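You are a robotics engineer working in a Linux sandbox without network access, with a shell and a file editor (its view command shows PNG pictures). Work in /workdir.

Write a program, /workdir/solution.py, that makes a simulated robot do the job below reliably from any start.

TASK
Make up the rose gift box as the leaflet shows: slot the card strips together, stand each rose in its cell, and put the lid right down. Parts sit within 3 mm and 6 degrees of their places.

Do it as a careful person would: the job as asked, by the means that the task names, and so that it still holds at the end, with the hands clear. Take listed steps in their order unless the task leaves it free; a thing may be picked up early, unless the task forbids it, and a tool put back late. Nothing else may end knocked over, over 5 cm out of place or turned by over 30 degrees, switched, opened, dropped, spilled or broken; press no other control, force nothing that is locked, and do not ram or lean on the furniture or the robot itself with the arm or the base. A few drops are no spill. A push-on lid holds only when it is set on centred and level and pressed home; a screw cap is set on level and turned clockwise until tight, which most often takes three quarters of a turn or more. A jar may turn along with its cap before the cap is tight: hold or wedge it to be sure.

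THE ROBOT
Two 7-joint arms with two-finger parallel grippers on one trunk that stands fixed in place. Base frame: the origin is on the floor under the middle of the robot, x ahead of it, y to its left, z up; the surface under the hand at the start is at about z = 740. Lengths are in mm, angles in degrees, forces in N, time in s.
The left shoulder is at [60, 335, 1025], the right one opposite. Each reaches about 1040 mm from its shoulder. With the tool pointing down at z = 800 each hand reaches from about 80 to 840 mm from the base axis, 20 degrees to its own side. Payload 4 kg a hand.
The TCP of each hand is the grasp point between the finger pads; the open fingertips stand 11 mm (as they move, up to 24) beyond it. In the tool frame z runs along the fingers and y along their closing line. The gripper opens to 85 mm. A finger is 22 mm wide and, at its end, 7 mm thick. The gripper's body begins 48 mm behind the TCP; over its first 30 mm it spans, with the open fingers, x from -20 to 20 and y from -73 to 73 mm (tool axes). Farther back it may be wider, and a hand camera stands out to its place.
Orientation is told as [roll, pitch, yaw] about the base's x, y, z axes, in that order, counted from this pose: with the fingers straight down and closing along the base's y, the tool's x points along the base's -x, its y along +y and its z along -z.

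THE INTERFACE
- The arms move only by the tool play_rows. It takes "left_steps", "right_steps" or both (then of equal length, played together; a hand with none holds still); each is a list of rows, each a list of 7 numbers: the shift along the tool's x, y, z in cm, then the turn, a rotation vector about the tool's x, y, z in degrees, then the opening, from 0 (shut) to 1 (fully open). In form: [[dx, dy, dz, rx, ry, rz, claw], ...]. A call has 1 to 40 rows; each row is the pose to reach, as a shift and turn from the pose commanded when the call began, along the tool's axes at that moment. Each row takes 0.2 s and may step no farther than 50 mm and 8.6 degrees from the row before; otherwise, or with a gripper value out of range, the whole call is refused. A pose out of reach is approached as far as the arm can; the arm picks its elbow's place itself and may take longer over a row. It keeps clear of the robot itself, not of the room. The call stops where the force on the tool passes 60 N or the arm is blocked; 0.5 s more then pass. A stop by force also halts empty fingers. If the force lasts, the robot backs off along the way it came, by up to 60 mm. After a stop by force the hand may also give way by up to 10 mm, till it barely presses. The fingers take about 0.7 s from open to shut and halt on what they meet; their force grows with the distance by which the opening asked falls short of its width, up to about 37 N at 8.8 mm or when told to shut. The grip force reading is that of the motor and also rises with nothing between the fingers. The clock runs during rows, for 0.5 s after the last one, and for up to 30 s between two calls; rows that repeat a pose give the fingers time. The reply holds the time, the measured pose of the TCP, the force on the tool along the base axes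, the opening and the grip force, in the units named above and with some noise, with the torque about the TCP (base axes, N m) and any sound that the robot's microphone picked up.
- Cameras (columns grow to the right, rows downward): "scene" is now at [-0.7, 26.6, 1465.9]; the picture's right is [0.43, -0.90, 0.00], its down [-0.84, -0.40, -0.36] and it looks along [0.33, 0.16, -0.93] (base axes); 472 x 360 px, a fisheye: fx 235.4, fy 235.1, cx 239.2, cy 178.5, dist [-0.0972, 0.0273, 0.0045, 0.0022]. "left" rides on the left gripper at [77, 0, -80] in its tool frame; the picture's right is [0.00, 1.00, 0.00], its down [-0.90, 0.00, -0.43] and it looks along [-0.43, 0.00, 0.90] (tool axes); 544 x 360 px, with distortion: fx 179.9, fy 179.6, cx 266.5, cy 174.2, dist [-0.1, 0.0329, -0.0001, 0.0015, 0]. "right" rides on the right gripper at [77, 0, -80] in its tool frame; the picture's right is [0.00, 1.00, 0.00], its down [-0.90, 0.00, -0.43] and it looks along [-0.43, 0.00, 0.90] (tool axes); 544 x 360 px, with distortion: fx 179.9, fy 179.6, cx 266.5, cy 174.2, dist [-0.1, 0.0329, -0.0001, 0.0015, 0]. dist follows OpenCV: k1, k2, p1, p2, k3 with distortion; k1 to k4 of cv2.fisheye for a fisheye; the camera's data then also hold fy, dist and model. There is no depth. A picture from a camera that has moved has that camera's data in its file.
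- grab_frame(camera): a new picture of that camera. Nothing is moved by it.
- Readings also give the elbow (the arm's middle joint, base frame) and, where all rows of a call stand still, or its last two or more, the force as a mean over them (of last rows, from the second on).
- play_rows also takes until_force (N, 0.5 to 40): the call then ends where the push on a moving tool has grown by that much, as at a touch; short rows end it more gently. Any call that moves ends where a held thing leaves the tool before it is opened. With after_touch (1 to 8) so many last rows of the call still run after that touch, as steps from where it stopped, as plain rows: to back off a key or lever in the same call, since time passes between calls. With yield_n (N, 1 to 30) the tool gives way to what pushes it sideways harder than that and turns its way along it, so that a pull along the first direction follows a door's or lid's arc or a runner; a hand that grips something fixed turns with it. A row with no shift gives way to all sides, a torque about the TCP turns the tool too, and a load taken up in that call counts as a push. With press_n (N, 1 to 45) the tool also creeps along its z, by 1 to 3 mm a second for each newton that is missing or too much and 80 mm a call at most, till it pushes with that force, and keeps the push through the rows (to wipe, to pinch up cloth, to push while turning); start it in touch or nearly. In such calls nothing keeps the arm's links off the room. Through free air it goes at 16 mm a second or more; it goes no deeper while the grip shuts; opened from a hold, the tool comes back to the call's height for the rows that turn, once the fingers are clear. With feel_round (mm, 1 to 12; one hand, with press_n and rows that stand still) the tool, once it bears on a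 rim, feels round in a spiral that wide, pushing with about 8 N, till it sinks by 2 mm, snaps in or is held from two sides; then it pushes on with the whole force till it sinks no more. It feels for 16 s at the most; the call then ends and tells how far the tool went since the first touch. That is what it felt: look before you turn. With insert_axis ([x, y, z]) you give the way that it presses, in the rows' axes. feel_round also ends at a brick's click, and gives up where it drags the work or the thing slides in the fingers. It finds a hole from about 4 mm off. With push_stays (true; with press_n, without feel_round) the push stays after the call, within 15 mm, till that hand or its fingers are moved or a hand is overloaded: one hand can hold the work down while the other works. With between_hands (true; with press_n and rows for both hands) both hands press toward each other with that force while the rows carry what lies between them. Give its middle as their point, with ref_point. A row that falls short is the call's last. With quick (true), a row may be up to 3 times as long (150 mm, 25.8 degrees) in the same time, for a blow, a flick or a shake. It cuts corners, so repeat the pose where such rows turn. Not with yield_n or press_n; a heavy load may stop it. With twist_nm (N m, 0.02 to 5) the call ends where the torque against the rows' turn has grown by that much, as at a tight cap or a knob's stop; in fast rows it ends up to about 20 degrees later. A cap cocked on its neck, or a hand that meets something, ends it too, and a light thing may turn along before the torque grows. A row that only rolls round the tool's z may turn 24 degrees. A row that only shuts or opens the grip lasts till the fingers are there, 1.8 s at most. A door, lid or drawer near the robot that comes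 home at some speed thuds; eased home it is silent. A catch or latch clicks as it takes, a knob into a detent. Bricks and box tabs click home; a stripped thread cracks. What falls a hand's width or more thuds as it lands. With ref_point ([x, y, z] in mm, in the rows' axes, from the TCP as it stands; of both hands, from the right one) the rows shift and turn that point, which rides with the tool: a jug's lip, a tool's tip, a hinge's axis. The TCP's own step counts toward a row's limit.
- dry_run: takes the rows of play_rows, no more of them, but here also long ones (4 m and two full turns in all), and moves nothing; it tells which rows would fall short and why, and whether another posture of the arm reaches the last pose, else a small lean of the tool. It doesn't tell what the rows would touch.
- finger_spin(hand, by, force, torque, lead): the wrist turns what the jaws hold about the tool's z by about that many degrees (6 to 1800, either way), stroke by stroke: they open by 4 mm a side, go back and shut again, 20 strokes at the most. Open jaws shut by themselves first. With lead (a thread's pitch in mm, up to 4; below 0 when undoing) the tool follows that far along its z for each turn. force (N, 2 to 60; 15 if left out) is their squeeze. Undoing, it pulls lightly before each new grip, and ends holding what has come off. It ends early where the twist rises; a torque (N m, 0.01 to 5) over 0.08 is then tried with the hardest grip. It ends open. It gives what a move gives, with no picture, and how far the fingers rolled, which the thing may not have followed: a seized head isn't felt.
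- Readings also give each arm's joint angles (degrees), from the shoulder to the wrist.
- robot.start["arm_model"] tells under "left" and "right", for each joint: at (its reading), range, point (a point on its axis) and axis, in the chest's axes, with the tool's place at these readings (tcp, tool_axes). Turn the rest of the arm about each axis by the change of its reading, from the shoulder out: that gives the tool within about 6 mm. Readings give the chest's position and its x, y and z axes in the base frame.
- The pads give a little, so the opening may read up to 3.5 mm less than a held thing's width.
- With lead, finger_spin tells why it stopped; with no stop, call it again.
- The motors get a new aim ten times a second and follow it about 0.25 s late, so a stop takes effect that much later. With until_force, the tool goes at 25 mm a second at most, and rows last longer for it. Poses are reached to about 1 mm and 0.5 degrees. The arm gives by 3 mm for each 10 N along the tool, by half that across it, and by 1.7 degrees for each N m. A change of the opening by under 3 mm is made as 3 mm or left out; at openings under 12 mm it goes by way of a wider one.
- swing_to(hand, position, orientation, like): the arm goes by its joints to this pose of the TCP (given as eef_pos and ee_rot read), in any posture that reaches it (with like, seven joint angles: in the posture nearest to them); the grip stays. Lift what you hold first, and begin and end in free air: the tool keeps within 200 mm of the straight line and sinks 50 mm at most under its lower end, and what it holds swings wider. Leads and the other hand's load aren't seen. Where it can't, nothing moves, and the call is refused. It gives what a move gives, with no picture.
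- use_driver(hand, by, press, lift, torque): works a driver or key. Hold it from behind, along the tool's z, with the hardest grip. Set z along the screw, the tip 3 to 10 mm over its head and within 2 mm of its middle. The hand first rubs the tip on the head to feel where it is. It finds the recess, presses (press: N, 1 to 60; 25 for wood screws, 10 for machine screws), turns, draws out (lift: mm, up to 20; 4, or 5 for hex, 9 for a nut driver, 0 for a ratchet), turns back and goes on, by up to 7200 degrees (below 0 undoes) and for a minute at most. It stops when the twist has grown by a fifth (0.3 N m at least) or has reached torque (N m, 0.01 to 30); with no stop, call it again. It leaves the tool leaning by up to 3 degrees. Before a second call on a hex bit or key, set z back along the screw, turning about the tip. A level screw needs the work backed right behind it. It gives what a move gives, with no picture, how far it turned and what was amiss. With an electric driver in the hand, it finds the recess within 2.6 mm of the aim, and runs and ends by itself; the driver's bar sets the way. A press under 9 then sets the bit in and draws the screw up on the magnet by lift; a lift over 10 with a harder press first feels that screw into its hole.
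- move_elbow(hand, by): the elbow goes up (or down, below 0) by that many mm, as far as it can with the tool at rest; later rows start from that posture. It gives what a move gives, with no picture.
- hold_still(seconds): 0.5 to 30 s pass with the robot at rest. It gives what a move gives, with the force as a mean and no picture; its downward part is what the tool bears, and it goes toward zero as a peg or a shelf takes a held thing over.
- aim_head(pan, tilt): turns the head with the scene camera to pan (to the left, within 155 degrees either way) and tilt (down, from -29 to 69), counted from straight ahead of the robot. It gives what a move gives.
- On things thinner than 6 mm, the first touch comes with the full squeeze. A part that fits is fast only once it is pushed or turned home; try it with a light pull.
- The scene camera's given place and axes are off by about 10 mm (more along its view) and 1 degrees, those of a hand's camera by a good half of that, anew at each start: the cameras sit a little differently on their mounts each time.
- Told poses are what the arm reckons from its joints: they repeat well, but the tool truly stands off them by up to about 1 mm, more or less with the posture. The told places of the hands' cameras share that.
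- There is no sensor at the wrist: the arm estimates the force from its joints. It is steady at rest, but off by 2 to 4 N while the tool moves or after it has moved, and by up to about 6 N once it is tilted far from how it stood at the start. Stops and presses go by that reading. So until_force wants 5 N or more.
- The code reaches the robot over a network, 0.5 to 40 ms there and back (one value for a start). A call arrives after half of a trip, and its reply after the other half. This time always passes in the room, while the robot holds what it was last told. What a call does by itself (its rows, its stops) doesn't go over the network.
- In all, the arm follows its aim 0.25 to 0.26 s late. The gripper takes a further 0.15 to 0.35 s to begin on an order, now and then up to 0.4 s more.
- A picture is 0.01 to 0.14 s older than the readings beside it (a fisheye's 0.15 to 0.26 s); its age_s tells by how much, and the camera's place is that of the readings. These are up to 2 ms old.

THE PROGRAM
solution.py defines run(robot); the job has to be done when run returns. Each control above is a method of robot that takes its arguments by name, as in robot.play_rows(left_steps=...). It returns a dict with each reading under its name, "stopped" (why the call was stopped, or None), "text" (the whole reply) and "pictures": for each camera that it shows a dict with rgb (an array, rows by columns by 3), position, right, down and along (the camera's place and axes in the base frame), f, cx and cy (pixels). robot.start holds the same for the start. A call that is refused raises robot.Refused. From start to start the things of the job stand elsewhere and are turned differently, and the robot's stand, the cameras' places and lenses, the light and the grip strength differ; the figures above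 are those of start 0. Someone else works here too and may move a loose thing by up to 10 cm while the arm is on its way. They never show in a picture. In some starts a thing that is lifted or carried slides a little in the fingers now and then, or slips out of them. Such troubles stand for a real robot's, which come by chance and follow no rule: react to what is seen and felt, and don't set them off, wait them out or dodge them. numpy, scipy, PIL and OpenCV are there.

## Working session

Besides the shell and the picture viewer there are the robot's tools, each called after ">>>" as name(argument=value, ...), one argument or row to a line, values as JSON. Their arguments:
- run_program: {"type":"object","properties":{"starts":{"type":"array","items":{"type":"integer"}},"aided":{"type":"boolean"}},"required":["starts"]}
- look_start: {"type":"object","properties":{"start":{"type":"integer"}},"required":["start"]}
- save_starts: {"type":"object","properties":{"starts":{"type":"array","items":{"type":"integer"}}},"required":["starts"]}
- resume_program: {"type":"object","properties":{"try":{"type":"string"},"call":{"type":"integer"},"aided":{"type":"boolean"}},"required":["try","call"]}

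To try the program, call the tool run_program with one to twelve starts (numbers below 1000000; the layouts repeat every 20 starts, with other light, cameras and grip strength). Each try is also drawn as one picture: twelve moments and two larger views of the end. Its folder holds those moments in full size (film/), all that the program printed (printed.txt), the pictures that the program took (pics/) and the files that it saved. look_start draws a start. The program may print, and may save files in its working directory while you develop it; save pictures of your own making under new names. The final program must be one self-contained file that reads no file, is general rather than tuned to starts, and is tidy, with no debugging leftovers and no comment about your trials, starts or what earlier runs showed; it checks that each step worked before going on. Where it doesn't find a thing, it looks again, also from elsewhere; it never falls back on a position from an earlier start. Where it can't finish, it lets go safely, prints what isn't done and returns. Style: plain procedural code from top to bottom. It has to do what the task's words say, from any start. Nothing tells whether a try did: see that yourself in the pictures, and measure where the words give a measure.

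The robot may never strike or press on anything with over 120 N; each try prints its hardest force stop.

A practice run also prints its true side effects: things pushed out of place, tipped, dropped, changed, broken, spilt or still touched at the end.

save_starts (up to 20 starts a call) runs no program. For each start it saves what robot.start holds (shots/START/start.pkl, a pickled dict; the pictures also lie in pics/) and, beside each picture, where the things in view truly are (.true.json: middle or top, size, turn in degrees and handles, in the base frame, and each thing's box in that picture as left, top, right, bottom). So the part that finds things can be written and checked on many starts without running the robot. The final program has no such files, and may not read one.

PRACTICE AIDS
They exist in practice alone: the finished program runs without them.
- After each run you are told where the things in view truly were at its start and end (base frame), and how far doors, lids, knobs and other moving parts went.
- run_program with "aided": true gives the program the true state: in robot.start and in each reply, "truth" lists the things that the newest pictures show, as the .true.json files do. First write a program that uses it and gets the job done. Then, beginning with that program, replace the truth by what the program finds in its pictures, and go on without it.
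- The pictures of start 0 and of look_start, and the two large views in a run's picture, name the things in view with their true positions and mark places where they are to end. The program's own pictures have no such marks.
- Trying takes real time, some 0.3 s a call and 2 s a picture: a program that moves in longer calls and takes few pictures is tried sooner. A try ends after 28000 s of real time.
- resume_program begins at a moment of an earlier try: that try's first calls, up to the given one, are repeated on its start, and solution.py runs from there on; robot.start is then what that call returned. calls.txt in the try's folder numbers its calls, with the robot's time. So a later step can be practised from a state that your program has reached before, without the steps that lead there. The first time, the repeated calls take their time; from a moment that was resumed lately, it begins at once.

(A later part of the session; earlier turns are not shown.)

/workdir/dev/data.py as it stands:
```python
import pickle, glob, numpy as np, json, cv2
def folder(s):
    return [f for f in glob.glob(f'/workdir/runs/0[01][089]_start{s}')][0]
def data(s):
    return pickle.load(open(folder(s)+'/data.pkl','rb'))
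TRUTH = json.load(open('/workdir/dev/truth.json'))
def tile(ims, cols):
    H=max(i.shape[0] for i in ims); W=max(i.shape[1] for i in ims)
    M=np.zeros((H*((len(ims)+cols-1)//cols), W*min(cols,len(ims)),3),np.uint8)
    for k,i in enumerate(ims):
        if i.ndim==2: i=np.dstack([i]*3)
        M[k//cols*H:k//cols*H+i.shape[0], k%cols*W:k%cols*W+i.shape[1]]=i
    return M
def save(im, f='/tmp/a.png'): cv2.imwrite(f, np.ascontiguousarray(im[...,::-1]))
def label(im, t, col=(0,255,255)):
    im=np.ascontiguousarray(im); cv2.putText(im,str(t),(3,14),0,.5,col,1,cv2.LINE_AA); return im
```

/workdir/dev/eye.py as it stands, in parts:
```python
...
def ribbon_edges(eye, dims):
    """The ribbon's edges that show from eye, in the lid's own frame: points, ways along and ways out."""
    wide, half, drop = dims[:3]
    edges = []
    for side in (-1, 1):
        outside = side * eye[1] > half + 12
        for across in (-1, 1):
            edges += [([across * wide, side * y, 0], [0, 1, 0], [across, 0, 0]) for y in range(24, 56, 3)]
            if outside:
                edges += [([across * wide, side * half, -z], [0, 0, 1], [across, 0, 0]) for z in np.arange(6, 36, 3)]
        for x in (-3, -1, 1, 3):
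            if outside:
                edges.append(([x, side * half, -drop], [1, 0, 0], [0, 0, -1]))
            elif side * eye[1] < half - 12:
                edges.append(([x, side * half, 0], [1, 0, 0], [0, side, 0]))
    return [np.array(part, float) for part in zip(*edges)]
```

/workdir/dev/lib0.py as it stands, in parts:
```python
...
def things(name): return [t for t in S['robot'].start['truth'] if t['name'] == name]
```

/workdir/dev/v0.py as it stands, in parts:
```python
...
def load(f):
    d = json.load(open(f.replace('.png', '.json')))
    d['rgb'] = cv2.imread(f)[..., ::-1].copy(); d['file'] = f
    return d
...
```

```bash
cd /workdir && cat > dev/p1.py <<'E'
"""Makes up the rose gift box: card grid, six roses, lid.

Lengths are in mm and angles in degrees. A pose is [x, y, z, roll, pitch, yaw] of a hand;
a spot is [x, y, yaw] of a thing that lies level.
"""
import cv2
import numpy as np
from scipy import ndimage
from scipy.optimize import least_squares
from scipy.spatial.transform import Rotation

# The things.
TABLE, FLOOR, BOARD, RIM = 740., 744., 754., 770.    # heights: table, tray's floor, boards, tray's rim and strips
CREST, WALL, FLANGE = (79.45, 53.45), (80.4, 54.4), (87.2, 61.1)    # half sizes of the tray
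BOARD_HALF = (130, 115)
LONG, SHORT, PITCH = 155., 102., 52.5    # lengths of the strips, pitch of the cells
CELLS = [("red", -1, 1), ("yellow", 0, 1), ("pink", 1, 1), ("pink", -1, -1), ("yellow", 0, -1), ("red", 1, -1)]
BASE = np.array([[-19.7, 12.7], [-12.3, 12]])    # a rose's outline, as rings of (height, radius)
ROSE = np.r_[BASE, [[3, 21.7], [5.6, 21.7], [12, 18.8], [18.5, 13]]]
RIBBON_WIDE, RIBBON_LONG, RIBBON_DROP = 6.85, 58.85, 44.5
LID_HIGH, KNOT_HIGH = 49.3, 21.

# The robot.
SIDE = {"left": 1, "right": -1}
POSTURE = [0, 25, -25, 90, 12, 70, 70]
WRIST, REACH = 310., 714.    # TCP to wrist; the most that is asked from shoulder to wrist
TIP_SHUT, TIP_ROSE = 24., 22.    # fingertips beyond the TCP
CLEAR, HIGH = 880., 1030.    # TCP heights for carrying and for an overview

robot = None
now = {}    # the newest readings
aim = {}    # each hand's commanded pose
opening = {}    # each hand's commanded opening
mount = {}    # each hand camera's offset from its told place: shift and turn in its own axes
cast = {}    # each hand camera's colour cast and brightness
scene = {}    # spots of the tray, the rose board and the leaflet


# ---------------------------------------------------------------- geometry

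def turn(yaw):
    c, s = np.cos(np.radians(yaw)), np.sin(np.radians(yaw))
    return np.array([[c, -s, 0], [s, c, 0], [0, 0, 1]])


def place(spot, points):
    """Points given in a thing's own frame, in the base frame."""
    return np.asarray(points, float) @ turn(spot[2]).T + [spot[0], spot[1], 0]


def local(spot, points):
    return (np.asarray(points, float) - [spot[0], spot[1], 0]) @ turn(spot[2])


def rotation(pose):
    return Rotation.from_euler("xyz", pose[3:], degrees=True).as_matrix()


def axes(pose):
    """The tool's x, y and z as columns."""
    return rotation(pose) * [-1, 1, -1]


def nearest(angle, to, period=360):
    return angle + period * np.round((to - angle) / period)


def posed(position, matrix, yaw):
    """The pose of a position and a rotation matrix, with its yaw counted near the given one."""
    pose = np.r_[position, Rotation.from_matrix(matrix).as_euler("xyz", degrees=True)]
    pose[5] = nearest(pose[5], yaw)
    return pose


def raised(pose, by):
    return pose + np.array([0, 0, by, 0, 0, 0])


def grid(xs, ys, z):
    x, y = np.meshgrid(xs, ys, indexing="ij")
    return np.stack([x, y, np.full(x.shape, z, float)], -1)


def extent(rings, slope):
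    """How far a body of rings reaches in a direction whose cosine to their axis is slope."""
    slope = np.asarray(slope)[..., None]
    return (rings[:, 0] * slope + rings[:, 1] * np.sqrt(np.maximum(1 - slope ** 2, 1e-9))).max(-1)


# ---------------------------------------------------------------- moving

def shoulder(hand):
    return np.array([60, 335 * SIDE[hand], 1025.])


def bearing(hand, point):
    return np.degrees(np.arctan2(point[1] - shoulder(hand)[1], point[0] - shoulder(hand)[0]))


def wrist_yaw(hand, point, twist):
    """The hand's yaw over a point, for a twist of the wrist; it can twist from 0 to 360."""
    return bearing(hand, point) + SIDE[hand] * twist


def easy_yaw(hand, point, yaw, period=180):
    """Of the yaws that do the same job, the one that is well within the wrist's range."""
    return nearest(yaw, wrist_yaw(hand, point, 125), period)


def stretch(hand, pose):
    return np.linalg.norm(pose[:3] - WRIST * axes(pose)[:, 2] - shoulder(hand))


def within_reach(hand, pose, pivot=None):
    """The pose, leant toward the shoulder about pivot as far as the arm needs to reach it."""
    pose = np.array(pose, float)
    pivot = pose[:3].copy() if pivot is None else np.asarray(pivot, float)
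    lean = Rotation.from_rotvec(turn(bearing(hand, pose))[:, 1] * -.25, degrees=True).as_matrix()
    for _ in range(200):
        if stretch(hand, pose) <= REACH:
            break
        pose = posed(pivot + lean @ (pose[:3] - pivot), lean @ rotation(pose), pose[5])
    return pose


def measured(hand):
    pose = np.r_[now[hand + "_eef_pos"], now[hand + "_ee_rot"]].astype(float)
    pose[5] = nearest(pose[5], aim[hand][5])
    return pose


def width(hand):
    return now[hand + "_grip_width"]


def move(hand, goal, step=40., hold=0, **options):
    """Moves a hand in a straight line. Tells whether it got there."""
    change = goal - aim[hand]
    count = int(np.ceil(max(np.linalg.norm(change[:3]) / step, abs(change[3:]).sum() / 8.3, 1)))
    path = list(np.linspace(aim[hand], goal, count + 1)[1:]) + [np.array(goal, float)] * hold
    batch = 40 if abs(change[3:]).sum() < 150 else 18
    for first in range(0, len(path), batch):
        start, frame, part = aim[hand], axes(aim[hand]), path[first:first + batch]
        rows = [[*(pose[:3] - start[:3]) @ frame / 10,
                 *Rotation.from_matrix(frame.T @ axes(pose)).as_rotvec(degrees=True), opening[hand] / 85]
                for pose in part]
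        now.update(robot.play_rows(**{hand + "_steps": np.array(rows).tolist()}, **options))
        aim[hand] = part[-1]
        miss = measured(hand) - aim[hand]
        if now["stopped"] or np.linalg.norm(miss[:3]) > 5 or abs(miss[3:]).max() > 2.5:
            aim[hand] = measured(hand)
            return False
    return True


def feel(hand, goal, step=3., force=8):
    """Moves slowly and stops at a touch. Tells how far from the goal the hand is left."""
    for _ in range(2):
        if move(hand, goal, step, until_force=force):
            break
    return np.linalg.norm(measured(hand)[:3] - goal[:3])


def grip(hand, to):
    opening[hand] = to
    move(hand, aim[hand], hold=3)
    return width(hand)


def rise(hand, z=CLEAR, step=25.):
    if aim[hand][2] < z - 1:
        move(hand, within_reach(hand, raised(aim[hand], z - aim[hand][2])), step)


def travel(hand, goal, z=CLEAR):
    """Goes to a pose by way of a height at which nothing stands."""
    rise(hand, z)
    if goal[2] < z - 1:
        move(hand, within_reach(hand, raised(goal, z - goal[2])))
    return move(hand, goal, hold=1)


def park(hand):
    """Takes a hand up and aside, and puts its arm into the usual posture."""
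    rise(hand, 950)
    pose = np.array([400, 380 * SIDE[hand], HIGH, 0, 0, 90 * SIDE[hand]])
    if abs(aim[hand][1]) < 300 and aim[hand][2] < HIGH - 20 or aim[hand][0] > 550:
        move(hand, np.r_[pose[:2], HIGH, 0, 0, aim[hand][5]])
    now.update(robot.swing_to(hand=hand, position=pose[:3].tolist(), orientation=pose[3:].tolist(), like=POSTURE))
    aim[hand] = pose


# ---------------------------------------------------------------- pictures

def camera(pic, fix=None):
    fix = mount[pic["hand"]] if fix is None else fix
    frame = np.array([pic["right"], pic["down"], pic["along"]], float).T
    return pic["position"] + frame @ fix[:3], frame @ Rotation.from_rotvec(fix[3:], degrees=True).as_matrix()


def project(pic, points, fix=None):
    origin, frame = camera(pic, fix)
    seen = (np.asarray(points, float) - origin) @ frame
    x, y = np.moveaxis(seen[..., :2] / np.maximum(seen[..., 2:], 1), -1, 0)
    k1, k2, p1, p2, k3 = pic["dist"]
    r = x * x + y * y
    gain = 1 + r * (k1 + r * (k2 + r * k3))
    return np.stack([pic["cx"] + pic["f"] * (x * gain + 2 * p1 * x * y + p2 * (r + 2 * x * x)),
                     pic["cy"] + pic["fy"] * (y * gain + p1 * (r + 2 * y * y) + 2 * p2 * x * y)], -1)


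def on_level(pic, pixels, z):
    """Where the lines of sight through these pixels meet a level plane."""
    lens = np.array([[pic["f"], 0, pic["cx"]], [0, pic["fy"], pic["cy"]], [0, 0, 1]])
    flat = cv2.undistortPointsIter(np.array(pixels, float).reshape(-1, 1, 2), lens, np.array(pic["dist"], float),
                                   None, None, (cv2.TERM_CRITERIA_COUNT, 30, 0))[:, 0]
    origin, frame = camera(pic)
    ways = np.c_[flat, np.ones(len(flat))] @ frame.T
    return origin + ways * (z - origin[2]) / ways[:, 2:]


def sample(image, pixels, outside=0.):
    where = np.clip(pixels, -9, 9999).astype(np.float32).reshape(-1, pixels.shape[-2], 2)
    values = cv2.remap(image.astype(np.float32), where, None, cv2.INTER_LINEAR, borderValue=[outside] * 4)
    return values.reshape(pixels.shape[:-1] + image.shape[2:])


def hues(rgb):
    """Red against green and blue against green, as logarithms: shade doesn't change them."""
    light = np.log(rgb.astype(np.float32) + 6)
    return light[..., 0] - light[..., 1], light[..., 2] - light[..., 1]


def learn_cast(pic):
    """Takes a camera's colour cast and brightness from the wood of the table."""
    x, y = pic["position"][:2]
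    rgb = sample(pic["rgb"], project(pic, grid(np.arange(380, 760, 4), y + np.arange(-250, 250, 4), TABLE)))
    warm, blue = hues(rgb)
    wood = (blue < -.14) & (blue > -.5) & (warm > .04) & (warm < .35) & (rgb[..., 1] > 80)
    cast[pic["hand"]] = np.median(warm[wood]) - .15, np.median(blue[wood]) + .26, np.median(rgb[wood][:, 0])


def sort_colours(pic):
    """Adds to a picture the colour measures and masks by which things are found."""
    red_cast, blue_cast, exposure = cast[pic["hand"]]
    smooth = cv2.GaussianBlur(pic["rgb"].astype(np.float32), (0, 0), .6)
    warm, blue = hues(smooth)
    warm, blue, bright = warm - red_cast, blue - blue_cast, smooth.max(-1) / exposure
    black = (bright < .33) & (np.hypot(warm, blue) < .35)
    black[:195] = False
    level = pic["rgb"] / exposure * np.exp([-red_cast, 0, -blue_cast])
    pic.update(warm=warm, blue=blue, light=level.mean(-1), tan=level[..., 1] - level[..., 2])
    pic["hidden"] = ndimage.binary_dilation(ndimage.binary_opening(black, iterations=2), iterations=6)
    pic["wood"] = (blue < -.13) & (blue > -.48) & (warm > -.02) & (warm < .32)
    pic["grey"] = (abs(blue) < .13) & (abs(warm) < .15)
    pic["purple"] = (blue > .3) & (blue > warm + .05)
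    pic["green"] = warm < -.1
    pic["yellow"] = (blue < -.58) & (warm < .7) & (warm > -.05)
    deep = (warm > .8) & (blue < .6 * warm) & ((warm > 1.15) | (blue < .1))
    pic["red"] = (warm > .55) & ndimage.binary_dilation(deep, iterations=2)
    pic["pink"] = (warm > .24) & (blue > -.1) & ~pic["purple"] & ~ndimage.binary_dilation(deep, iterations=3)
    return pic


def look(hand):
    pic = dict(robot.grab_frame(camera=hand)["pictures"][hand], hand=hand)
    if hand not in cast:
        learn_cast(pic)
    return sort_colours(pic)


def view(hand, target, distance, yaw, slant=25.5, pitch=0.):
    """The pose from which a hand's camera sees target from a distance, slant off the fingers' direction."""
    pose = np.array([0, 0, 0, 0, pitch, yaw], float)
    sight = distance * np.array([-np.sin(np.radians(slant)), 0, np.cos(np.radians(slant))])
    pose[:3] = target - axes(pose) @ (sight + [77, 0, -80])
    return within_reach(hand, pose, target)


def look_from(hand, pose):
    travel(hand, pose, min(CLEAR, pose[2]))
    return look(hand)


def overview(hand, places):
    """Pictures from high above these places."""
    pics = []
    for x, y in places:
        travel(hand, within_reach(hand, [min(x, 580), y, HIGH, 0, 0, 90 * SIDE[hand]]), 950)
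        pics.append(look(hand))
    return pics


def table_map(pics, name, xs, ys, z):
    """A measure laid out on a level plane, each place from the nearest picture that shows it; else nan."""
    points = grid(xs, ys, z)
    best, values = np.full(points.shape[:2], np.inf), np.full(points.shape[:2], np.nan)
    for pic in pics:
        pixels = project(pic, points)
        distance = np.linalg.norm(points - camera(pic)[0], axis=-1)
        better = (distance < best) & (sample(pic["hidden"], pixels, 1) == 0)
        best[better], values[better] = distance[better], sample(pic[name], pixels)[better]
    return values


def around(centre, half, step):
    return [middle + np.arange(-half, half + 1, step) for middle in centre[:2]]


def best_match(values, xs, ys, pattern, size, yaws=range(0, 180, 3)):
    """The spot where a map is highest on a pattern's inner part and lowest on its outer part, and by how much."""
    step = xs[1] - xs[0]
    steps = step * np.arange(-(size // step), size // step + 1)
    found = []
    for yaw in yaws:
        inner, outer = pattern(*np.moveaxis((grid(steps, steps, 0) @ turn(yaw))[..., :2], -1, 0))
        score = cv2.filter2D(values.astype(np.float32), -1, inner / inner.sum() - outer / outer.sum(),
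                             borderType=cv2.BORDER_REPLICATE)
        i, j = np.unravel_index(score.argmax(), score.shape)
        found.append((score[i, j], xs[i], ys[j], yaw))
    score, *spot = max(found)
    return np.array(spot, float), score


def box_pattern(half_x, half_y):
    def pattern(x, y):
        out = np.maximum(abs(x) - half_x, abs(y) - half_y)
        return (out < -2) & (out > -25), (out > 2) & (out < 14)
    return pattern


def seek(pic, image, points, along, outward, reach, ridge=False, fix=None):
    """Looks across lines of a model for the steepest rise outward, or for the brightest ridge.

    Gives the pixels found, the directions in which they were sought, and their strength (0 if none).
    """
    centre = project(pic, points, fix)
    tangent = project(pic, points + along, fix) - centre
    tangent /= np.maximum(np.linalg.norm(tangent, axis=1, keepdims=True), 1e-9)
    normal = tangent[:, ::-1] * [1, -1]
    normal *= np.where(((project(pic, points + outward, fix) - centre) * normal).sum(1) < 0, -1, 1)[:, None]
    steps = np.arange(-reach - 3, reach + 3.1, .25)
    pixels = centre[:, None] + steps[:, None] * normal[:, None]
    profile = sum(sample(image, pixels + k * tangent[:, None]) for k in range(-2, 3)) / 5
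    answer = ndimage.gaussian_filter1d(profile, 3, order=1, mode="nearest") * 4
    if ridge:
        answer = -np.gradient(answer, axis=1) * 4
    peak = answer[:, 12:-12].argmax(1) + 12
    before, top, after = (answer[np.arange(len(peak)), peak + k] for k in (-1, 0, 1))
    shift = steps[peak] + .125 * (before - after) / np.minimum(before + after - 2 * top, -1e-9)
    good = (top >= before) & (top >= after) & (sample(pic["hidden"], pixels, 1).max(1) == 0)
    return centre + np.clip(shift, -reach, reach)[:, None] * normal, normal, top * good


def misfit(pic, marks, points, fix=None):
    """How far, in pixels, points lie off the marks (point, pixel, direction) that were found for them."""
    return ((project(pic, points, fix) - marks[:, 3:5]) * marks[:, 5:7]).sum(1)


def settle(errors, start, reach):
    """A least-squares fit that lets strays count for little."""
    return least_squares(errors, start, loss="soft_l1" if reach > 3 else "cauchy", f_scale=1 if reach > 3 else .4)


# ---------------------------------------------------------------- the tray

def rectangle(half, z):
    """Points round a level rectangle, with the way along it and the way out of it at each."""
    rows = []
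    for out in np.array([[1, 0, 0], [-1, 0, 0], [0, 1, 0], [0, -1, 0]]):
        way = out[[1, 0, 2]]
        length = abs(way[:2]) @ half - 8
        rows += [(out * [*half, 0] + t * way + [0, 0, z], way, out)
                 for t in np.linspace(-length, length, 24 if out[1] else 16)]
    return [np.array(part, float) for part in zip(*rows)]


def tray_marks(pic, tray, reach, fix=None):
    """Marks on the tray's outline against the wood and, in a close search, on the crest of its rim."""
    crest, along, outward = rectangle(CREST, RIM)
    along, outward = along @ turn(tray[2]).T, outward @ turn(tray[2]).T
    edges = np.array([rectangle(*edge)[0] for edge in ((WALL, RIM), (FLANGE, FLOOR), (FLANGE, TABLE))])
    sight = place(tray, edges) - camera(pic, fix)[0]
    outline = edges[((sight * outward).sum(-1) / -sight[..., 2]).argmax(0), np.arange(len(crest))]
    marks = []
    for points, image, ridge in [(outline, "tan", False)] + [(crest, "light", True)] * (reach <= 3):
        pixel, normal, strength = seek(pic, pic[image], place(tray, points), along, outward, reach, ridge, fix)
        marks.append(np.c_[points, pixel, normal][strength > .012])
    return np.concatenate(marks)


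def spot_tray(pics, near, half):
    """The tray's rough spot: a patch of its size that is no wood and has wood all round it."""
    xs, ys = around(near, half, 3.)
    wood = np.nan_to_num(table_map(pics, "wood", xs, ys, 762), nan=.5)
    spot, score = best_match(1 - wood, xs, ys, box_pattern(85, 59), 120)
    spot[2] = nearest(spot[2], near[2], 180)
    return spot if score > .5 else None


def fit_tray(pic, near):
    """The tray's exact spot from one picture, or None."""
    tray = spot_tray([pic], near, 210)
    if tray is None:
        return None
    for reach in (7, 4, 2):
        marks = tray_marks(pic, tray, reach)
        if len(marks) < 30:
            return None
        fit = settle(lambda spot: misfit(pic, marks, place(spot, marks[:, :3])), tray, reach)
        tray = fit.x
    close, ends = abs(fit.fun) < .8, abs(marks[:, 0]) > CREST[0] - 1
    return tray if min((close & ends).sum(), (close & ~ends).sum()) >= 14 else None


def search_tray(hand):
    """Looks for the tray from high above, from one place after the other."""
    near = scene.get("tray", [560, 20, 0])
    for dx, dy in ((-40, 0), (-80, -110), (0, 110)):
        tray = spot_tray(overview(hand, [(near[0] + dx, near[1] + dy)]), near, 330)
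        if tray is not None:
            scene["tray"] = tray
            yield tray


def calibrate(hand):
    """Finds how a hand's camera truly sits, from views of the tray's rim from all sides."""
    for tray in search_tray(hand):
        pics, marks = [], []
        for twist, aside, pitch in ((35, 0, 0), (100, 0, 0), (180, 90, 0), (180, -90, 0), (180, 0, 25), (270, 0, 0)):
            yaw = wrist_yaw(hand, tray, twist)
            pic = look_from(hand, view(hand, place([*tray[:2], yaw], [0, aside, RIM]), 195, yaw, pitch=pitch))
            spot = spot_tray([pic], tray, 150)
            if spot is not None:
                pics.append(pic)
                marks.append(tray_marks(pic, spot, 7))
        if len(pics) < 5:
            continue

        def errors(x):
            return np.concatenate([misfit(pic, found, place(x[6:], found[:, :3]), x[:6])
                                   for pic, found in zip(pics, marks)] + [x[:6] / [25, 25, 40, 3, 3, 3]])

        x = settle(errors, np.r_[mount[hand], tray], 7).x
        for reach in (4, 2.5, 2):
            marks = [tray_marks(pic, x[6:], reach, x[:6]) for pic in pics]
            fit = settle(errors, x, reach)
            x = fit.x
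        if all((abs(misfit(pic, found, place(x[6:], found[:, :3]), x[:6])) < .8).sum() > 50
               for pic, found in zip(pics, marks)):
            mount[hand], scene["tray"] = x[:6], x[6:]
            return
    raise RuntimeError("the tray isn't to be found")


def find_tray(hand, yaw, height=195):
    """Measures the tray afresh with the hand at a yaw counted from the tray's own. Gives the picture."""
    for tray in (tray for trays in ([scene["tray"]], search_tray(hand)) for tray in trays):
        pic = look_from(hand, view(hand, place(tray, [0, 0, RIM]), height, easy_yaw(hand, tray, tray[2] + yaw)))
        fitted = fit_tray(pic, tray)
        if fitted is not None:
            scene["tray"] = fitted
            return pic
    raise RuntimeError("the tray isn't to be found")


# ---------------------------------------------------------------- the strips

def spot_strip(pics, length):
    """A strip's rough spot: a golden line of its length on the grey board."""
    def pattern(x, y):
        x, y = abs(x) - length / 2, abs(y)
        return (x < -2) & (y < 1.5), (x < 14) & (y < 14) & ((y > 8) | (x > 5) & (y < 3))

    xs, ys = around([520, 340], 330, 1.5)
    gold = np.clip(np.nan_to_num(table_map(pics, "blue", xs, ys, 765), nan=-1) / -.2, 0, 1)
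    spot, score = best_match(gold, xs, ys, pattern, 96)
    return spot if score > .7 else None


def strip_end(pic, spot, x, z, reach):
    """Where a strip's top edge ends, near x along spot's line; None if no end shows there."""
    way = turn(spot[2])
    pixel, _, strength = seek(pic, -pic["tan"], place(spot, [[x, 0, z]]), way[:, 1], np.sign(x) * way[:, 0], reach)
    return local(spot, on_level(pic, pixel, z))[0, 0] if strength[0] > .012 else None


def fit_strip(pic, spot, length):
    """A standing strip's exact spot, from a picture taken over its rear end; or None."""
    line = np.linspace([8 - length / 2, 0, RIM], [length / 2 - 8, 0, RIM], 24)
    for reach in (12, 3):
        pixel, normal, strength = seek(pic, pic["tan"], place(spot, line), *turn(spot[2]).T[:2], reach, ridge=True)
        marks = np.c_[line, pixel, normal][strength > .012]
        if len(marks) < 12:
            return None
        spot = settle(lambda x: np.r_[misfit(pic, marks, place(x, marks[:, :3])), local(spot, [*x[:2], 0])[0]],
                      spot, reach).x
    rear = strip_end(pic, spot, -length / 2, RIM, 14)
    if rear is None:
        return None
    spot = np.r_[place(spot, [rear + length / 2, 0, 0])[:2], spot[2]]
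    return spot if strip_end(pic, spot, length / 2, RIM, 4) is not None else None


def take_strip(length, ahead):
    """Draws a strip out of its board, held that far ahead of its middle."""
    for dx, dy in ((0, 0), (-60, 80), (40, -80), (-80, -40)):
        spot = spot_strip(overview("left", [(500 + dx, 330 + dy)]), length)
        if spot is None:
            continue
        spot[2] = easy_yaw("left", spot, spot[2])
        opening["left"] = 30
        over = np.r_[place(spot, [ahead + 6, 0, 835]), 0, 0, spot[2]]
        travel("left", over)
        spot = fit_strip(look("left"), spot, length)
        if spot is None:
            continue
        pose = np.r_[place(spot, [ahead, 0, RIM - 11 + TIP_SHUT]), 0, 0, spot[2]]
        opening["left"] = 20
        move("left", raised(pose, 22))
        if feel("left", pose) < 3 and 1 < grip("left", 0) < 5:
            move("left", raised(pose, 20), 4)
            return pose
        grip("left", 20)
    raise RuntimeError("a card strip isn't to be found")


def slot_strip(length, x, yaw):
    """Takes a strip and slots it into the tray at x along it, turned by yaw against it."""
    ahead = 8 if length == LONG else 32
    source = take_strip(length, ahead)
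    seat = source[2]
    for dx, dy in ((0, 0), (0, 0), (1, 0), (-1, 0), (0, 1.2), (0, -1.2)):
        pic = find_tray("left", yaw)
        held = measured("left")
        if width("left") < 1:
            raise RuntimeError("a card strip has slipped out of the hand")
        rear = strip_end(pic, held[[0, 1, 5]], -ahead - length / 2, held[2] - seat + RIM, 20)
        offset = ahead if rear is None else -rear - length / 2
        tray = scene["tray"]
        slot = np.r_[place(tray, [x, 0, 0])[:2], easy_yaw("left", tray, tray[2] + yaw)]
        pose = within_reach("left", np.r_[place(slot, [offset + dx, dy, seat]), 0, 0, slot[2]])
        move("left", raised(pose, 45))
        move("left", raised(pose, 30), 5, hold=1)
        if feel("left", raised(pose, -1), 2) < 3:
            grip("left", 14)
            move("left", raised(pose, 25), 8)
            return
        move("left", raised(pose, 35), 5)
    raise RuntimeError("a card strip doesn't go into its slots")


def make_grid():
    slot_strip(LONG, 0, 0)
    for x in (-PITCH / 2, PITCH / 2):
        slot_strip(SHORT, x, 90)
E
cat > dev/p2.py <<'E'


# ---------------------------------------------------------------- the roses

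def spot_leaflet(pics):
    """The middle of the leaflet's foot, behind the tray: a line with wood before it and paper beyond it."""
    def pattern(x, y):
        return (x > 3) & (x < 15) & (abs(y) < 205), (x > -15) & (abs(y) < 240) & ((x < -3) | (x < 6) & (abs(y) > 218))

    tray = scene["tray"]
    xs, ys = tray[0] + np.arange(40, 340, 4.), tray[1] + np.arange(-450, 450, 4.)
    wood = np.nan_to_num(table_map(pics, "wood", xs, ys, TABLE), nan=.5)
    return best_match(1 - wood, xs, ys, pattern, 240, range(-30, 31, 2))[0]


def spot_board(pics):
    xs, ys = around([520, -260], 330, 4.)
    wood = np.nan_to_num(table_map(pics, "wood", xs, ys, 750), nan=.5)
    return best_match(1 - wood, xs, ys, box_pattern(*BOARD_HALF), 200, range(0, 180, 2))[0]


def box_gap(points, spot, half, top):
    out = np.concatenate([abs(local(spot, points)[..., :2]) - half, points[..., 2:] - top], -1)
    return np.linalg.norm(np.maximum(out, 0), axis=-1) + np.minimum(out.max(-1), 0)


def leaflet_gap(points):
    x, y, z = np.moveaxis(local(scene["leaflet"], points), -1, 0)
    return np.maximum(.59 * (z - TABLE) - .81 * x, abs(y) - 215)


def gap(points, roses):
    """How far points are from the tray, the leaflet and these roses."""
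    return np.min([box_gap(points, scene["tray"], FLANGE, RIM + 5), leaflet_gap(points)]
                  + [np.linalg.norm(points - rose["centre"], axis=-1) - 23 for rose in roses], 0)


def hand_points(pose, wide):
    """Points all over a hand that is open this wide: fingers, body, camera, cable box and wrist."""
    points = [(x, side * (wide / 2 + out), z) for x in (-11, 0, 11) for side in (-1, 1)
              for out, z in ((0, TIP_ROSE), (7, TIP_ROSE), (9, 8), (15, -8), (26, -25))]
    points += [(x, y, -48) for x in (-20, 20) for y in range(-66, 67, 22)]
    points += [(x, y, -67) for x in (-57, 64, 90) for y in (-15, 15)]
    points += [(x, y, z) for x, y in ((55, 0), (-55, 0), (0, 55), (0, -55)) for z in (-120, -210, -300)]
    return pose[:3] + np.array(points) @ axes(pose).T


def spot_roses(pics):
    """The roses that lie outside the tray, the likeliest first."""
    xs, ys = around(scene["board"], 420, 3.)
    points = grid(xs, ys, 768)
    radius = np.linalg.norm(grid(*around([0, 0], 42, 3.), 0), axis=-1)
    inner, outer = radius < 17, (radius > 32) & (radius < 42)
    free = (leaflet_gap(points) > 8) & (box_gap(points, scene["tray"], WALL, 800) > 5)
    afar = np.maximum(np.linalg.norm(points[..., :2] - scene["board"][:2], axis=-1) - 260, 0) / 250
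    green = np.nan_to_num(table_map(pics, "green", xs, ys, 772))
    roses = []
    for colour in ("red", "yellow", "pink"):
        bloom = np.nan_to_num(table_map(pics, colour, xs, ys, 768))
        score = (ndimage.correlate(np.maximum(bloom, green), inner / inner.sum())
                 - ndimage.correlate(bloom, outer / outer.sum()) - afar)
        score *= free & (ndimage.correlate(bloom, (radius < 23) / (radius < 23).sum()) > .2)
        for _ in range(2):
            at = np.unravel_index(score.argmax(), score.shape)
            distance = np.linalg.norm(points - points[at], axis=-1)
            if score[at] > .5:
                roses.append({"colour": colour, "centre": points[at].copy(), "score": score[at],
                              "green": green[distance < 30].sum() * 9})
            score[distance < 36] = 0
    return sorted(roses, key=lambda rose: -rose["score"])


def rose_outline(pic, colour, centre):
    """The planes through the camera that touch a rose's outline, and those that touch its green base."""
    origin, frame = camera(pic)
    sight = (centre - origin) / np.linalg.norm(centre - origin)
    right = np.cross(sight, frame[:, 1])
    right /= np.linalg.norm(right)
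    up = np.cross(sight, right)
    flat = grid(*around([0, 0], 48, .5), 0)
    patch = flat @ [right, up, sight]
    pixels = project(pic, centre + patch)
    parts, count = ndimage.label(ndimage.binary_opening(sample(pic[colour], pixels) > .5, iterations=4))
    votes = np.bincount(parts[np.linalg.norm(flat, axis=-1) < 25], minlength=count + 2)[1:]
    if votes.max() < 400:
        return None
    bloom = ndimage.binary_fill_holes(parts == votes.argmax() + 1)
    parts, count = ndimage.label(ndimage.binary_opening(sample(pic["green"], pixels) > .5, iterations=2))
    votes = np.bincount(parts[ndimage.binary_dilation(bloom, iterations=8)], minlength=count + 2)[1:]
    green = (parts == votes.argmax() + 1) & (votes.max() > 30)
    hidden = ndimage.binary_dilation(sample(pic["hidden"], pixels, 1) > 0)
    ways = np.array([turn(angle)[:, 0] for angle in range(0, 360, 15)]) @ [right, up, sight]

    def planes(mask):
        if not mask.any():
            return np.zeros((0, 3))
        touch = (patch[mask] @ ways.T).argmax(0)
        edge = centre + patch[mask][touch] - origin
        normals = ways - sight * ((edge * ways).sum(1) / (edge @ sight))[:, None]
        return (normals / np.linalg.norm(normals, axis=1, keepdims=True))[~hidden[mask][touch]]

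    return {"origin": origin, "sight": sight, "outline": planes(bloom | green), "base": planes(green),
            "green": green.sum() / 4}


def rose_errors(outlines, centre, axis, blur):
    errors = [[blur]]
    for seen in outlines:
        offset, facing = centre - seen["origin"], seen["sight"] @ axis
        errors.append(seen["outline"] @ offset + extent(ROSE, seen["outline"] @ axis) + blur)
        margin = seen["base"] @ offset + extent(BASE, seen["base"] @ axis) + blur
        errors.append(np.where((seen["base"] @ axis < -.5) | (facing > .1), margin, np.minimum(margin, 0)))
        if len(margin) == 0:
            errors.append(np.full(24, 12 * max(0., facing + .6)))
    return np.concatenate(errors)


def fit_rose(pics, colour, centre):
    """A rose's middle and axis from its outlines in two pictures; None where no rose shows."""
    outlines = [rose_outline(pic, colour, centre) for pic in pics]
    if not all(seen and len(seen["outline"]) > 12 for seen in outlines):
        return None
    normals = np.concatenate([seen["outline"] for seen in outlines])
    reach = np.concatenate([seen["outline"] @ seen["origin"] for seen in outlines])
    upright = outlines[0]["green"] < 20
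    guesses = []
    for tilt, yaw in [(0, 0)] if upright else [(t, y) for t in (25, 65, 90, 135, 175) for y in range(0, 360, 20)]:
        axis = rotation([0, 0, 0, 0, tilt, yaw])[:, 2]
        middle = np.linalg.lstsq(normals, reach - extent(ROSE, normals @ axis), rcond=None)[0]
        guesses.append((np.log1p(rose_errors(outlines, middle, axis, 0) ** 2 / 4).sum(), np.r_[middle, axis, 0]))

    def errors(x):
        size = np.linalg.norm(x[3:6])
        return np.r_[rose_errors(outlines, x[:3], x[3:6] / size, x[6]), size - 1, 1000 * upright * x[3:5]]

    guesses.sort(key=lambda guess: guess[0])
    fit = min((least_squares(errors, x, loss="cauchy") for _, x in guesses[:3]), key=lambda fit: fit.cost)
    axis = fit.x[3:6] / np.linalg.norm(fit.x[3:6])
    if np.median(abs(fit.fun)) > 1.2 or not TABLE + 14 < fit.x[2] < RIM + 30:
        return None
    return {"colour": colour, "centre": fit.x[:3], "axis": axis, "tilt": np.degrees(np.arccos(axis[2]))}


def study_rose(hand, colour, centre, twist=110):
    """Looks at a rose from straight above and from aslant."""
    opening[hand] = 85
    yaw = wrist_yaw(hand, centre, twist)
    pics = [look_from(hand, view(hand, centre, 165, yaw, 0)), look_from(hand, view(hand, centre, 190, yaw, 33))]
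    return fit_rose(pics, colour, centre)


def survey_roses(attempt):
    """All the roses that lie about, from above the board."""
    x, y, _ = scene["board"]
    dx, dy = ((0, 0), (-70, 60), (50, -60))[attempt % 3]
    park("right")
    opening["right"] = 85
    pics = overview("right", [(x + dx, y + dy - 130), (x + dx, y + dy + 130)])
    return spot_roses(pics)


def turned_tilt(rose, grasp, pitch):
    """A held rose's tilt once the hand is at this pitch."""
    axis = axes([0, 0, 0, grasp[3], pitch, 0]) @ axes(grasp).T @ rose["axis"]
    return np.degrees(np.arccos(np.clip(axis[2], -1, 1)))


def best_pitch(rose, grasp):
    """The pitch at which a held rose is put down so that it rests nearest to upright, and its tilt at rest."""
    pitches = np.arange(-20, 46)
    tilts = np.array([turned_tilt(rose, grasp, pitch) for pitch in pitches])
    for rest, slack in ((0, 20), (66, 16), (134, 10)):
        best = abs(tilts - rest).argmin() if rest < rose["tilt"] - 20 else None
        if best is not None and abs(tilts[best] - rest) < slack:
            return pitches[best], rest
    return grasp[4], rose["tilt"]


def plan_grasp(hand, rose, others):
    """The grasp that has room for the hand and, for a fallen rose, lets it be turned up farthest."""
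    centre, upright = rose["centre"], rose["tilt"] < 20
    options = []
    for twist in range(25, 336, 10):
        for pitch in [0] if upright else [0, -20, 25, 45]:
            pose = np.array([0, 0, 0, 0, pitch, wrist_yaw(hand, centre, twist)])
            pose[:3] = centre - axes(pose)[:, 2] * (TIP_ROSE + (3 if upright else -10))
            pose = within_reach(hand, pose, centre)
            points = hand_points(pose, 56)
            ground = np.where(box_gap(points, scene["board"], BOARD_HALF, 999) < 8, BOARD, TABLE)
            lift = max(0, (ground + 2.5 - points[:, 2]).max())
            pose = raised(pose, lift)
            room = min(gap(hand_points(pose, 56) - back * axes(pose)[:, 2], others).min() for back in (0, 15, 30, 45))
            cost = 8 * max(0, 8 - room) + max(0, 20 - room) / 2 + abs(twist - 130) / 60
            cost += 2 * lift + abs(pose[3]) + abs(pose[4]) / 10 + 50 * (not -28 < pose[4] < 50)
            if not upright:
                cost += best_pitch(rose, pose)[1] / 4 + 40 * abs(axes(pose)[:, 1] @ rose["axis"])
            options.append((cost, pose))
    return min(options, key=lambda option: option[0])[1]


def take_rose(hand, rose, others):
    """Grips a rose and lifts it. Gives the grasp as it was made, or None."""
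    pose = plan_grasp(hand, rose, others)
    above = np.r_[pose[:3] - 45 * axes(pose)[:, 2], pose[3:]]
    opening[hand] = 56
    travel(hand, within_reach(hand, above), 850)
    if feel(hand, pose, 4) < 3 and 34 < grip(hand, 28) < 52:
        pose = measured(hand)
        move(hand, within_reach(hand, raised(aim[hand], 45)), 10)
        if width(hand) > 34:
            return pose
    else:
        grip(hand, 56)
        move(hand, within_reach(hand, above), 10)
    return None


def holding(rose, grasp, centre, angles):
    """The pose with these angles that has a held rose's middle at centre."""
    pose = np.r_[0, 0, 0, angles]
    pose[:3] = centre - axes(pose) @ axes(grasp).T @ (rose["centre"] - grasp[:3])
    return pose


def let_go(hand, pose, to):
    """Lowers a held rose to a pose, opens and draws back. Tells whether it was still held."""
    move(hand, within_reach(hand, raised(pose, 32)))
    if width(hand) < 34:
        return False
    feel(hand, pose)
    grip(hand, to)
    move(hand, within_reach(hand, np.r_[aim[hand][:3] - 35 * axes(aim[hand])[:, 2], aim[hand][3:]]), 10)
    return True


def put_on_board(hand, rose, grasp, others, next_hand):
    """Puts a held rose on a free place of the board, as near to upright as it gets. Gives that place."""
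    pitch, rest = best_pitch(rose, grasp)
    tilt = turned_tilt(rose, grasp, pitch)
    z = BOARD + max(20, extent(ROSE, -np.cos(np.radians(tilt)))) + 1.5
    centres = place(scene["board"], grid(np.arange(-90, 91, 15), np.arange(-75, 76, 15), z).reshape(-1, 3))
    options = []
    for centre, free in zip(centres, gap(centres, others)):
        edge = -box_gap(centre, scene["board"], BOARD_HALF, 999)
        cost = 2 * max(0, 45 - free) + max(0, 90 - free) / 4 + max(0, 65 - edge) / (2 if rest else 8)
        cost += max(0, np.linalg.norm((centre - shoulder(next_hand))[:2]) - 680) / 2
        for twist in range(70, 291, 20):
            pose = holding(rose, grasp, centre, [grasp[3], pitch, wrist_yaw(hand, centre, twist)])
            poses = [pose] + [np.r_[pose[:3], 0, other, pose[5]] for other in (-20, 45) if rest]
            room = min(gap(hand_points(other, 56), others).min() for other in poses)
            strain = max(stretch(hand, other) for other in poses) - REACH + 15
            options.append((cost + 4 * max(0, 15 - room) + max(0, strain) + abs(twist - 130) / 60, centre, pose))
    _, centre, pose = min(options, key=lambda option: option[0])
    pose = raised(pose, max(0, BOARD + 2 - hand_points(pose, 56)[:, 2].min()))
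    travel(hand, within_reach(hand, raised(pose, 70)), 860)
    return centre if let_go(hand, within_reach(hand, pose, centre), 56) else None


def cell_centre(cell):
    return place(scene["tray"], [cell[1] * PITCH, cell[2] * PITCH / 2, FLOOR + 20])


def put_in_cell(hand, rose, grasp, cell):
    """Stands a held rose in its cell, with the fingers across the cell's corners and just above its walls."""
    find_tray(hand, 45, 215)
    centre = cell_centre(cell)
    yaw = nearest(scene["tray"][2] + 45, aim[hand][5], 90)
    pose = within_reach(hand, holding(rose, grasp, centre, [grasp[3], grasp[4], yaw]), centre - [0, 0, 20])
    pose = raised(pose, max(1, RIM + 1.5 - hand_points(pose, 48)[:, 2].min()))
    return let_go(hand, pose, 49)


def cell_hand(cell):
    """The right hand serves the cells that it reaches with its fingers straight down."""
    pose = np.r_[cell_centre(cell)[:2], 800, 0, 0, 0]
    return "right" if stretch("right", pose) < max(REACH, stretch("left", pose)) else "left"


def bring_rose(cell, rose, others):
    """Takes one rose to its cell, by way of the board where it has to be turned up or handed on."""
    hand, last_hand, centre = "right", cell_hand(cell), rose["centre"]
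    for _ in range(9):
        rose = study_rose(hand, cell[0], centre)
        grasp = take_rose(hand, rose, others) if rose else None
        if grasp is None:
            break
        if hand == last_hand and rose["tilt"] < 20 and abs(grasp[3:5]).max() < 6:
            if put_in_cell(hand, rose, grasp, cell):
                return hand
            break
        stands = best_pitch(rose, grasp)[1] < 20
        centre = put_on_board(hand, rose, grasp, others, last_hand if stands else "right")
        if centre is None:
            break
        if stands and hand != last_hand:
            park(hand)
            hand = last_hand
    park(hand)
    return None


def fill_cell(cell):
    for attempt in range(6):
        roses = survey_roses(attempt)
        fitting = [rose for rose in roses if rose["colour"] == cell[0]]
        if not fitting:
            continue
        fitting.sort(key=lambda rose: rose["green"] / 1000 - rose["score"])
        rose = fitting[attempt // 2 % len(fitting)]
        hand = bring_rose(cell, rose, [other for other in roses if other is not rose])
        if hand:
            scene["seen"] = study_rose(hand, cell[0], cell_centre(cell))
            park(hand)
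            return
    raise RuntimeError(f"a {cell[0]} rose isn't in its cell")


# ---------------------------------------------------------------- the lid

def spot_lid(pics):
    """The lid's rough spot, from the cross that its ribbon and bow make."""
    def pattern(x, y):
        out = np.minimum(np.maximum(abs(x) - 7, abs(y) - 59), np.maximum(abs(x) - 32, abs(y) - 11))
        return out < -1, (out > 4) & (out < 16) & (abs(y) < 55)

    xs, ys = around([600, 250], 390, 3.)
    spot, score = best_match(np.nan_to_num(table_map(pics, "purple", xs, ys, 803)), xs, ys, pattern, 75)
    return spot if score > .55 else None


def ribbon_edges(eye):
    """The ribbon's edges that show from eye, in the lid's own frame: points, ways along and ways out."""
    edges = []
    for side in (-1, 1):
        end, outside = side * RIBBON_LONG, side * eye[1] - RIBBON_LONG
        for across in (-1, 1):
            x, out = across * RIBBON_WIDE, [across, 0, 0]
            edges += [([x, side * y, 0], [0, 1, 0], out) for y in range(24, 56, 3)]
            edges += [([x, end, -z], [0, 0, 1], out) for z in range(6, 40, 3) if outside > 20]
        edges += [([x, end, -RIBBON_DROP], [1, 0, 0], [0, 0, -1]) for x in (-3, -1, 1, 3) if outside > 20]
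        edges += [([x, end, 0], [1, 0, 0], [0, side, 0]) for x in (-3, -1, 1, 3) if outside < -12]
    return [np.array(part, float) for part in zip(*edges)]


def fit_lid(pics, lid, firmness=.03):
    """The pose of the middle of the lid's top, from its ribbon; None where that doesn't show."""
    start = lid
    for reach in (10, 6, 3, 2):
        marks = []
        for pic in pics:
            frame = rotation(lid)
            points, along, out = ribbon_edges((camera(pic)[0] - lid[:3]) @ frame)
            pixel, normal, strength = seek(pic, np.minimum(pic["tan"], .02), points @ frame.T + lid[:3],
                                           along @ frame.T, out @ frame.T, reach)
            marks.append(np.c_[points, pixel, normal][strength > .015])
        if min(map(len, marks)) < 20:
            return None

        def errors(x):
            return np.concatenate([misfit(pic, found, found[:, :3] @ rotation(x).T + x[:3])
                                   for pic, found in zip(pics, marks)] + [(x - start) * [.01, .01, .01, .03, firmness, .01]])

        fit = settle(errors, lid, reach)
        lid = fit.x
    return lid if np.median(abs(fit.fun)) < .6 else None


def study_lid(spot):
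    """Looks at the lid along its ribbon and across it."""
    top = np.r_[spot[:2], 800]
    along = nearest(spot[2] + 90, wrist_yaw("left", spot, 110), 180)
    across = easy_yaw("left", spot, spot[2])
    opening["left"] = 85
    pics = [look_from("left", view("left", top, 210, along, 42)), look_from("left", view("left", top, 170, across))]
    return fit_lid(pics, np.r_[top, 0, 0, across])


def take_lid():
    """Grips the lid by the knot of its bow and lifts it. Gives the lid's place and rotation in the tool's frame."""
    for dx, dy in ((0, 0), (-60, -100), (0, 100), (-80, 0)):
        spot = spot_lid(overview("left", [(580 + dx, 300 + dy)]))
        lid = None if spot is None else study_lid(spot)
        if lid is None:
            continue
        pose = np.r_[lid[:3] + rotation(lid)[:, 2] * (TIP_SHUT + 3), lid[3:]]
        opening["left"] = 36
        move("left", np.r_[pose[:3] + 28 * rotation(lid)[:, 2], pose[3:]])
        if feel("left", pose) < 3 and 8 < grip("left", 0) < 26:
            move("left", within_reach("left", raised(pose, 60)), 8)
            if width("left") > 8:
                return np.array([0, 0, TIP_SHUT + 3]), np.diag([-1., 1, -1])
        grip("left", 36)
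    raise RuntimeError("the lid isn't to be found")


def put_lid():
    offset, frame = take_lid()
    for _ in range(4):
        pic = find_tray("left", 0, 240)
        held = measured("left")
        lid = fit_lid([pic], posed(held[:3] + axes(held) @ offset, axes(held) @ frame, held[5]), 3)
        if lid is not None:
            offset, frame = (lid[:3] - held[:3]) @ axes(held), axes(held).T @ rotation(lid)
        tray = scene["tray"]
        yaw = nearest(tray[2], held[5], 180)
        tool = turn(yaw) @ frame.T
        pose = posed(place(tray, [0, 0, FLOOR + LID_HIGH]) - tool @ offset, tool * [-1, 1, -1], yaw)
        move("left", raised(pose, 60))
        move("left", raised(pose, 45), 5, hold=1)
        if feel("left", raised(pose, -3), 2) < 6:
            grip("left", 36)
            move("left", raised(pose, 35), 8)
            return
        move("left", raised(pose, 50), 5)
    raise RuntimeError("the lid doesn't go down")


# ---------------------------------------------------------------- the job

def run(the_robot):
    global robot
    robot = the_robot
    now.update(robot.start)
    for hand in SIDE:
        aim[hand], mount[hand], opening[hand] = np.zeros(6), np.zeros(6), 85.
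        aim[hand] = measured(hand)
    try:
        for hand in SIDE:
            park(hand)
        calibrate("left")
        park("left")
        make_grid()
        park("left")
        calibrate("right")
        park("right")
        pics = overview("right", [(520, -380), (520, -180), (520, 20)])
        scene["board"], scene["leaflet"] = spot_board(pics), spot_leaflet(pics)
        for cell in CELLS:
            fill_cell(cell)
        put_lid()
        park("left")
        print("done")
    except RuntimeError as trouble:
        print("not done:", trouble)
E
cat > dev/shim.py <<'E'


# ======== development logging
import pickle as _pk, time as _tm
_F = open('log.txt', 'w'); _PICS = []
def _r(v):
    if isinstance(v, dict): return {k: _r(x) for k, x in v.items() if k not in ('rgb',)} if 'rgb' not in v else 'pic%d' % v.get('n', -1)
    if isinstance(v, (list, tuple)): return [_r(x) for x in v]
    if isinstance(v, np.ndarray): return np.round(v, 1).tolist() if v.size < 13 else 'arr'
    if isinstance(v, (float, np.floating)): return round(float(v), 1)
    if isinstance(v, np.integer): return int(v)
    return v
def dbg(*a): print(*[_r(x) for x in a], file=_F, flush=True)
def _wrap(name, args=True):
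    f = globals()[name]
    def g(*a, **k):
        r = f(*a, **k); dbg('  ', name, *(a if args else ()), '->', r); return r
    globals()[name] = g
def _enter(name):
    f = globals()[name]
    def g(*a, **k):
        dbg('==', name, *a, 't', now.get('time'), 'calls', _N[0]); return f(*a, **k)
    globals()[name] = g
for _n in ('spot_tray', 'fit_tray', 'spot_strip', 'fit_strip', 'strip_end', 'spot_leaflet', 'spot_board', 'fit_rose', 'plan_grasp', 'spot_lid', 'fit_lid', 'take_rose', 'put_on_board', 'put_in_cell', 'spot_roses'):
    if _n in globals(): _wrap(_n, False)
for _n in ('calibrate', 'slot_strip', 'fill_cell', 'put_lid'):
    if _n in globals(): _enter(_n)
_N = [0]
class _Spy:
    def __init__(s, r): s.r = r; s.start = r.start; s.Refused = r.Refused
    def __getattr__(s, n):
        def f(**k):
            _N[0] += 1; r = getattr(s.r, n)(**k)
            if n == 'grab_frame': s.truth = r.get('truth')
            return r
        return f
_move = move
def move(hand, goal, *a, **k):
    ok = _move(hand, goal, *a, **k)
    dbg('     ', _N[0], hand[0], np.array(goal, float), 'e', measured(hand)-goal, 'F', np.array(now[hand+'_ft_force']), 'w', width(hand), '' if ok else 'MISS J %s %s' % (np.round(now[hand+'_joint angles']).astype(int).tolist(), (now['stopped'] or '')[:70]), *[l for l in now['text'].split('\n') if 'sound' in l.lower() or 'hear' in l.lower()])
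    return ok
_look = look
_LAST = {}
def look(hand):
    p = _look(hand); p['n'] = len(_PICS)
    _PICS.append({k: v for k, v in p.items() if k in ('position', 'right', 'down', 'along', 'f', 'cx', 'cy', 'fy', 'dist', 'rgb', 'hand', 'n')})
    _PICS[-1].update(pose=measured(hand), truth=robot.truth, mount=mount[hand].copy(), cast=cast[hand], scene=dict(scene), width=width(hand), call=_N[0])
    dbg('    pic', p['n'], 'call', _N[0], *['%s%s y%s t%s' % (t['name'][:9], t['centre'], t['yaw'], t['tilt']) for t in robot.truth or [] if np.linalg.norm(np.array(t['centre'])-measured(hand)[:3]) < 75])
    return p
_run = run
def run(r):
    try: _run(_Spy(r))
    finally:
        dbg('end', mount, scene, 'calls', _N[0], 'pics', len(_PICS)); _pk.dump(_PICS, open('data.pkl', 'wb'))
E
cat > dev/build.sh <<'E'
cd /workdir; cat dev/p1.py dev/p2.py > dev/prog.py
if [ "$1" = clean ]; then cp dev/prog.py solution.py; else cat dev/prog.py dev/shim.py > solution.py; fi
python3 -m py_compile solution.py
E
sh dev/build.sh
cat > dev/c8.py <<'E'
import sys; sys.path.insert(0,'dev')
from data import *; import prog; from prog import *
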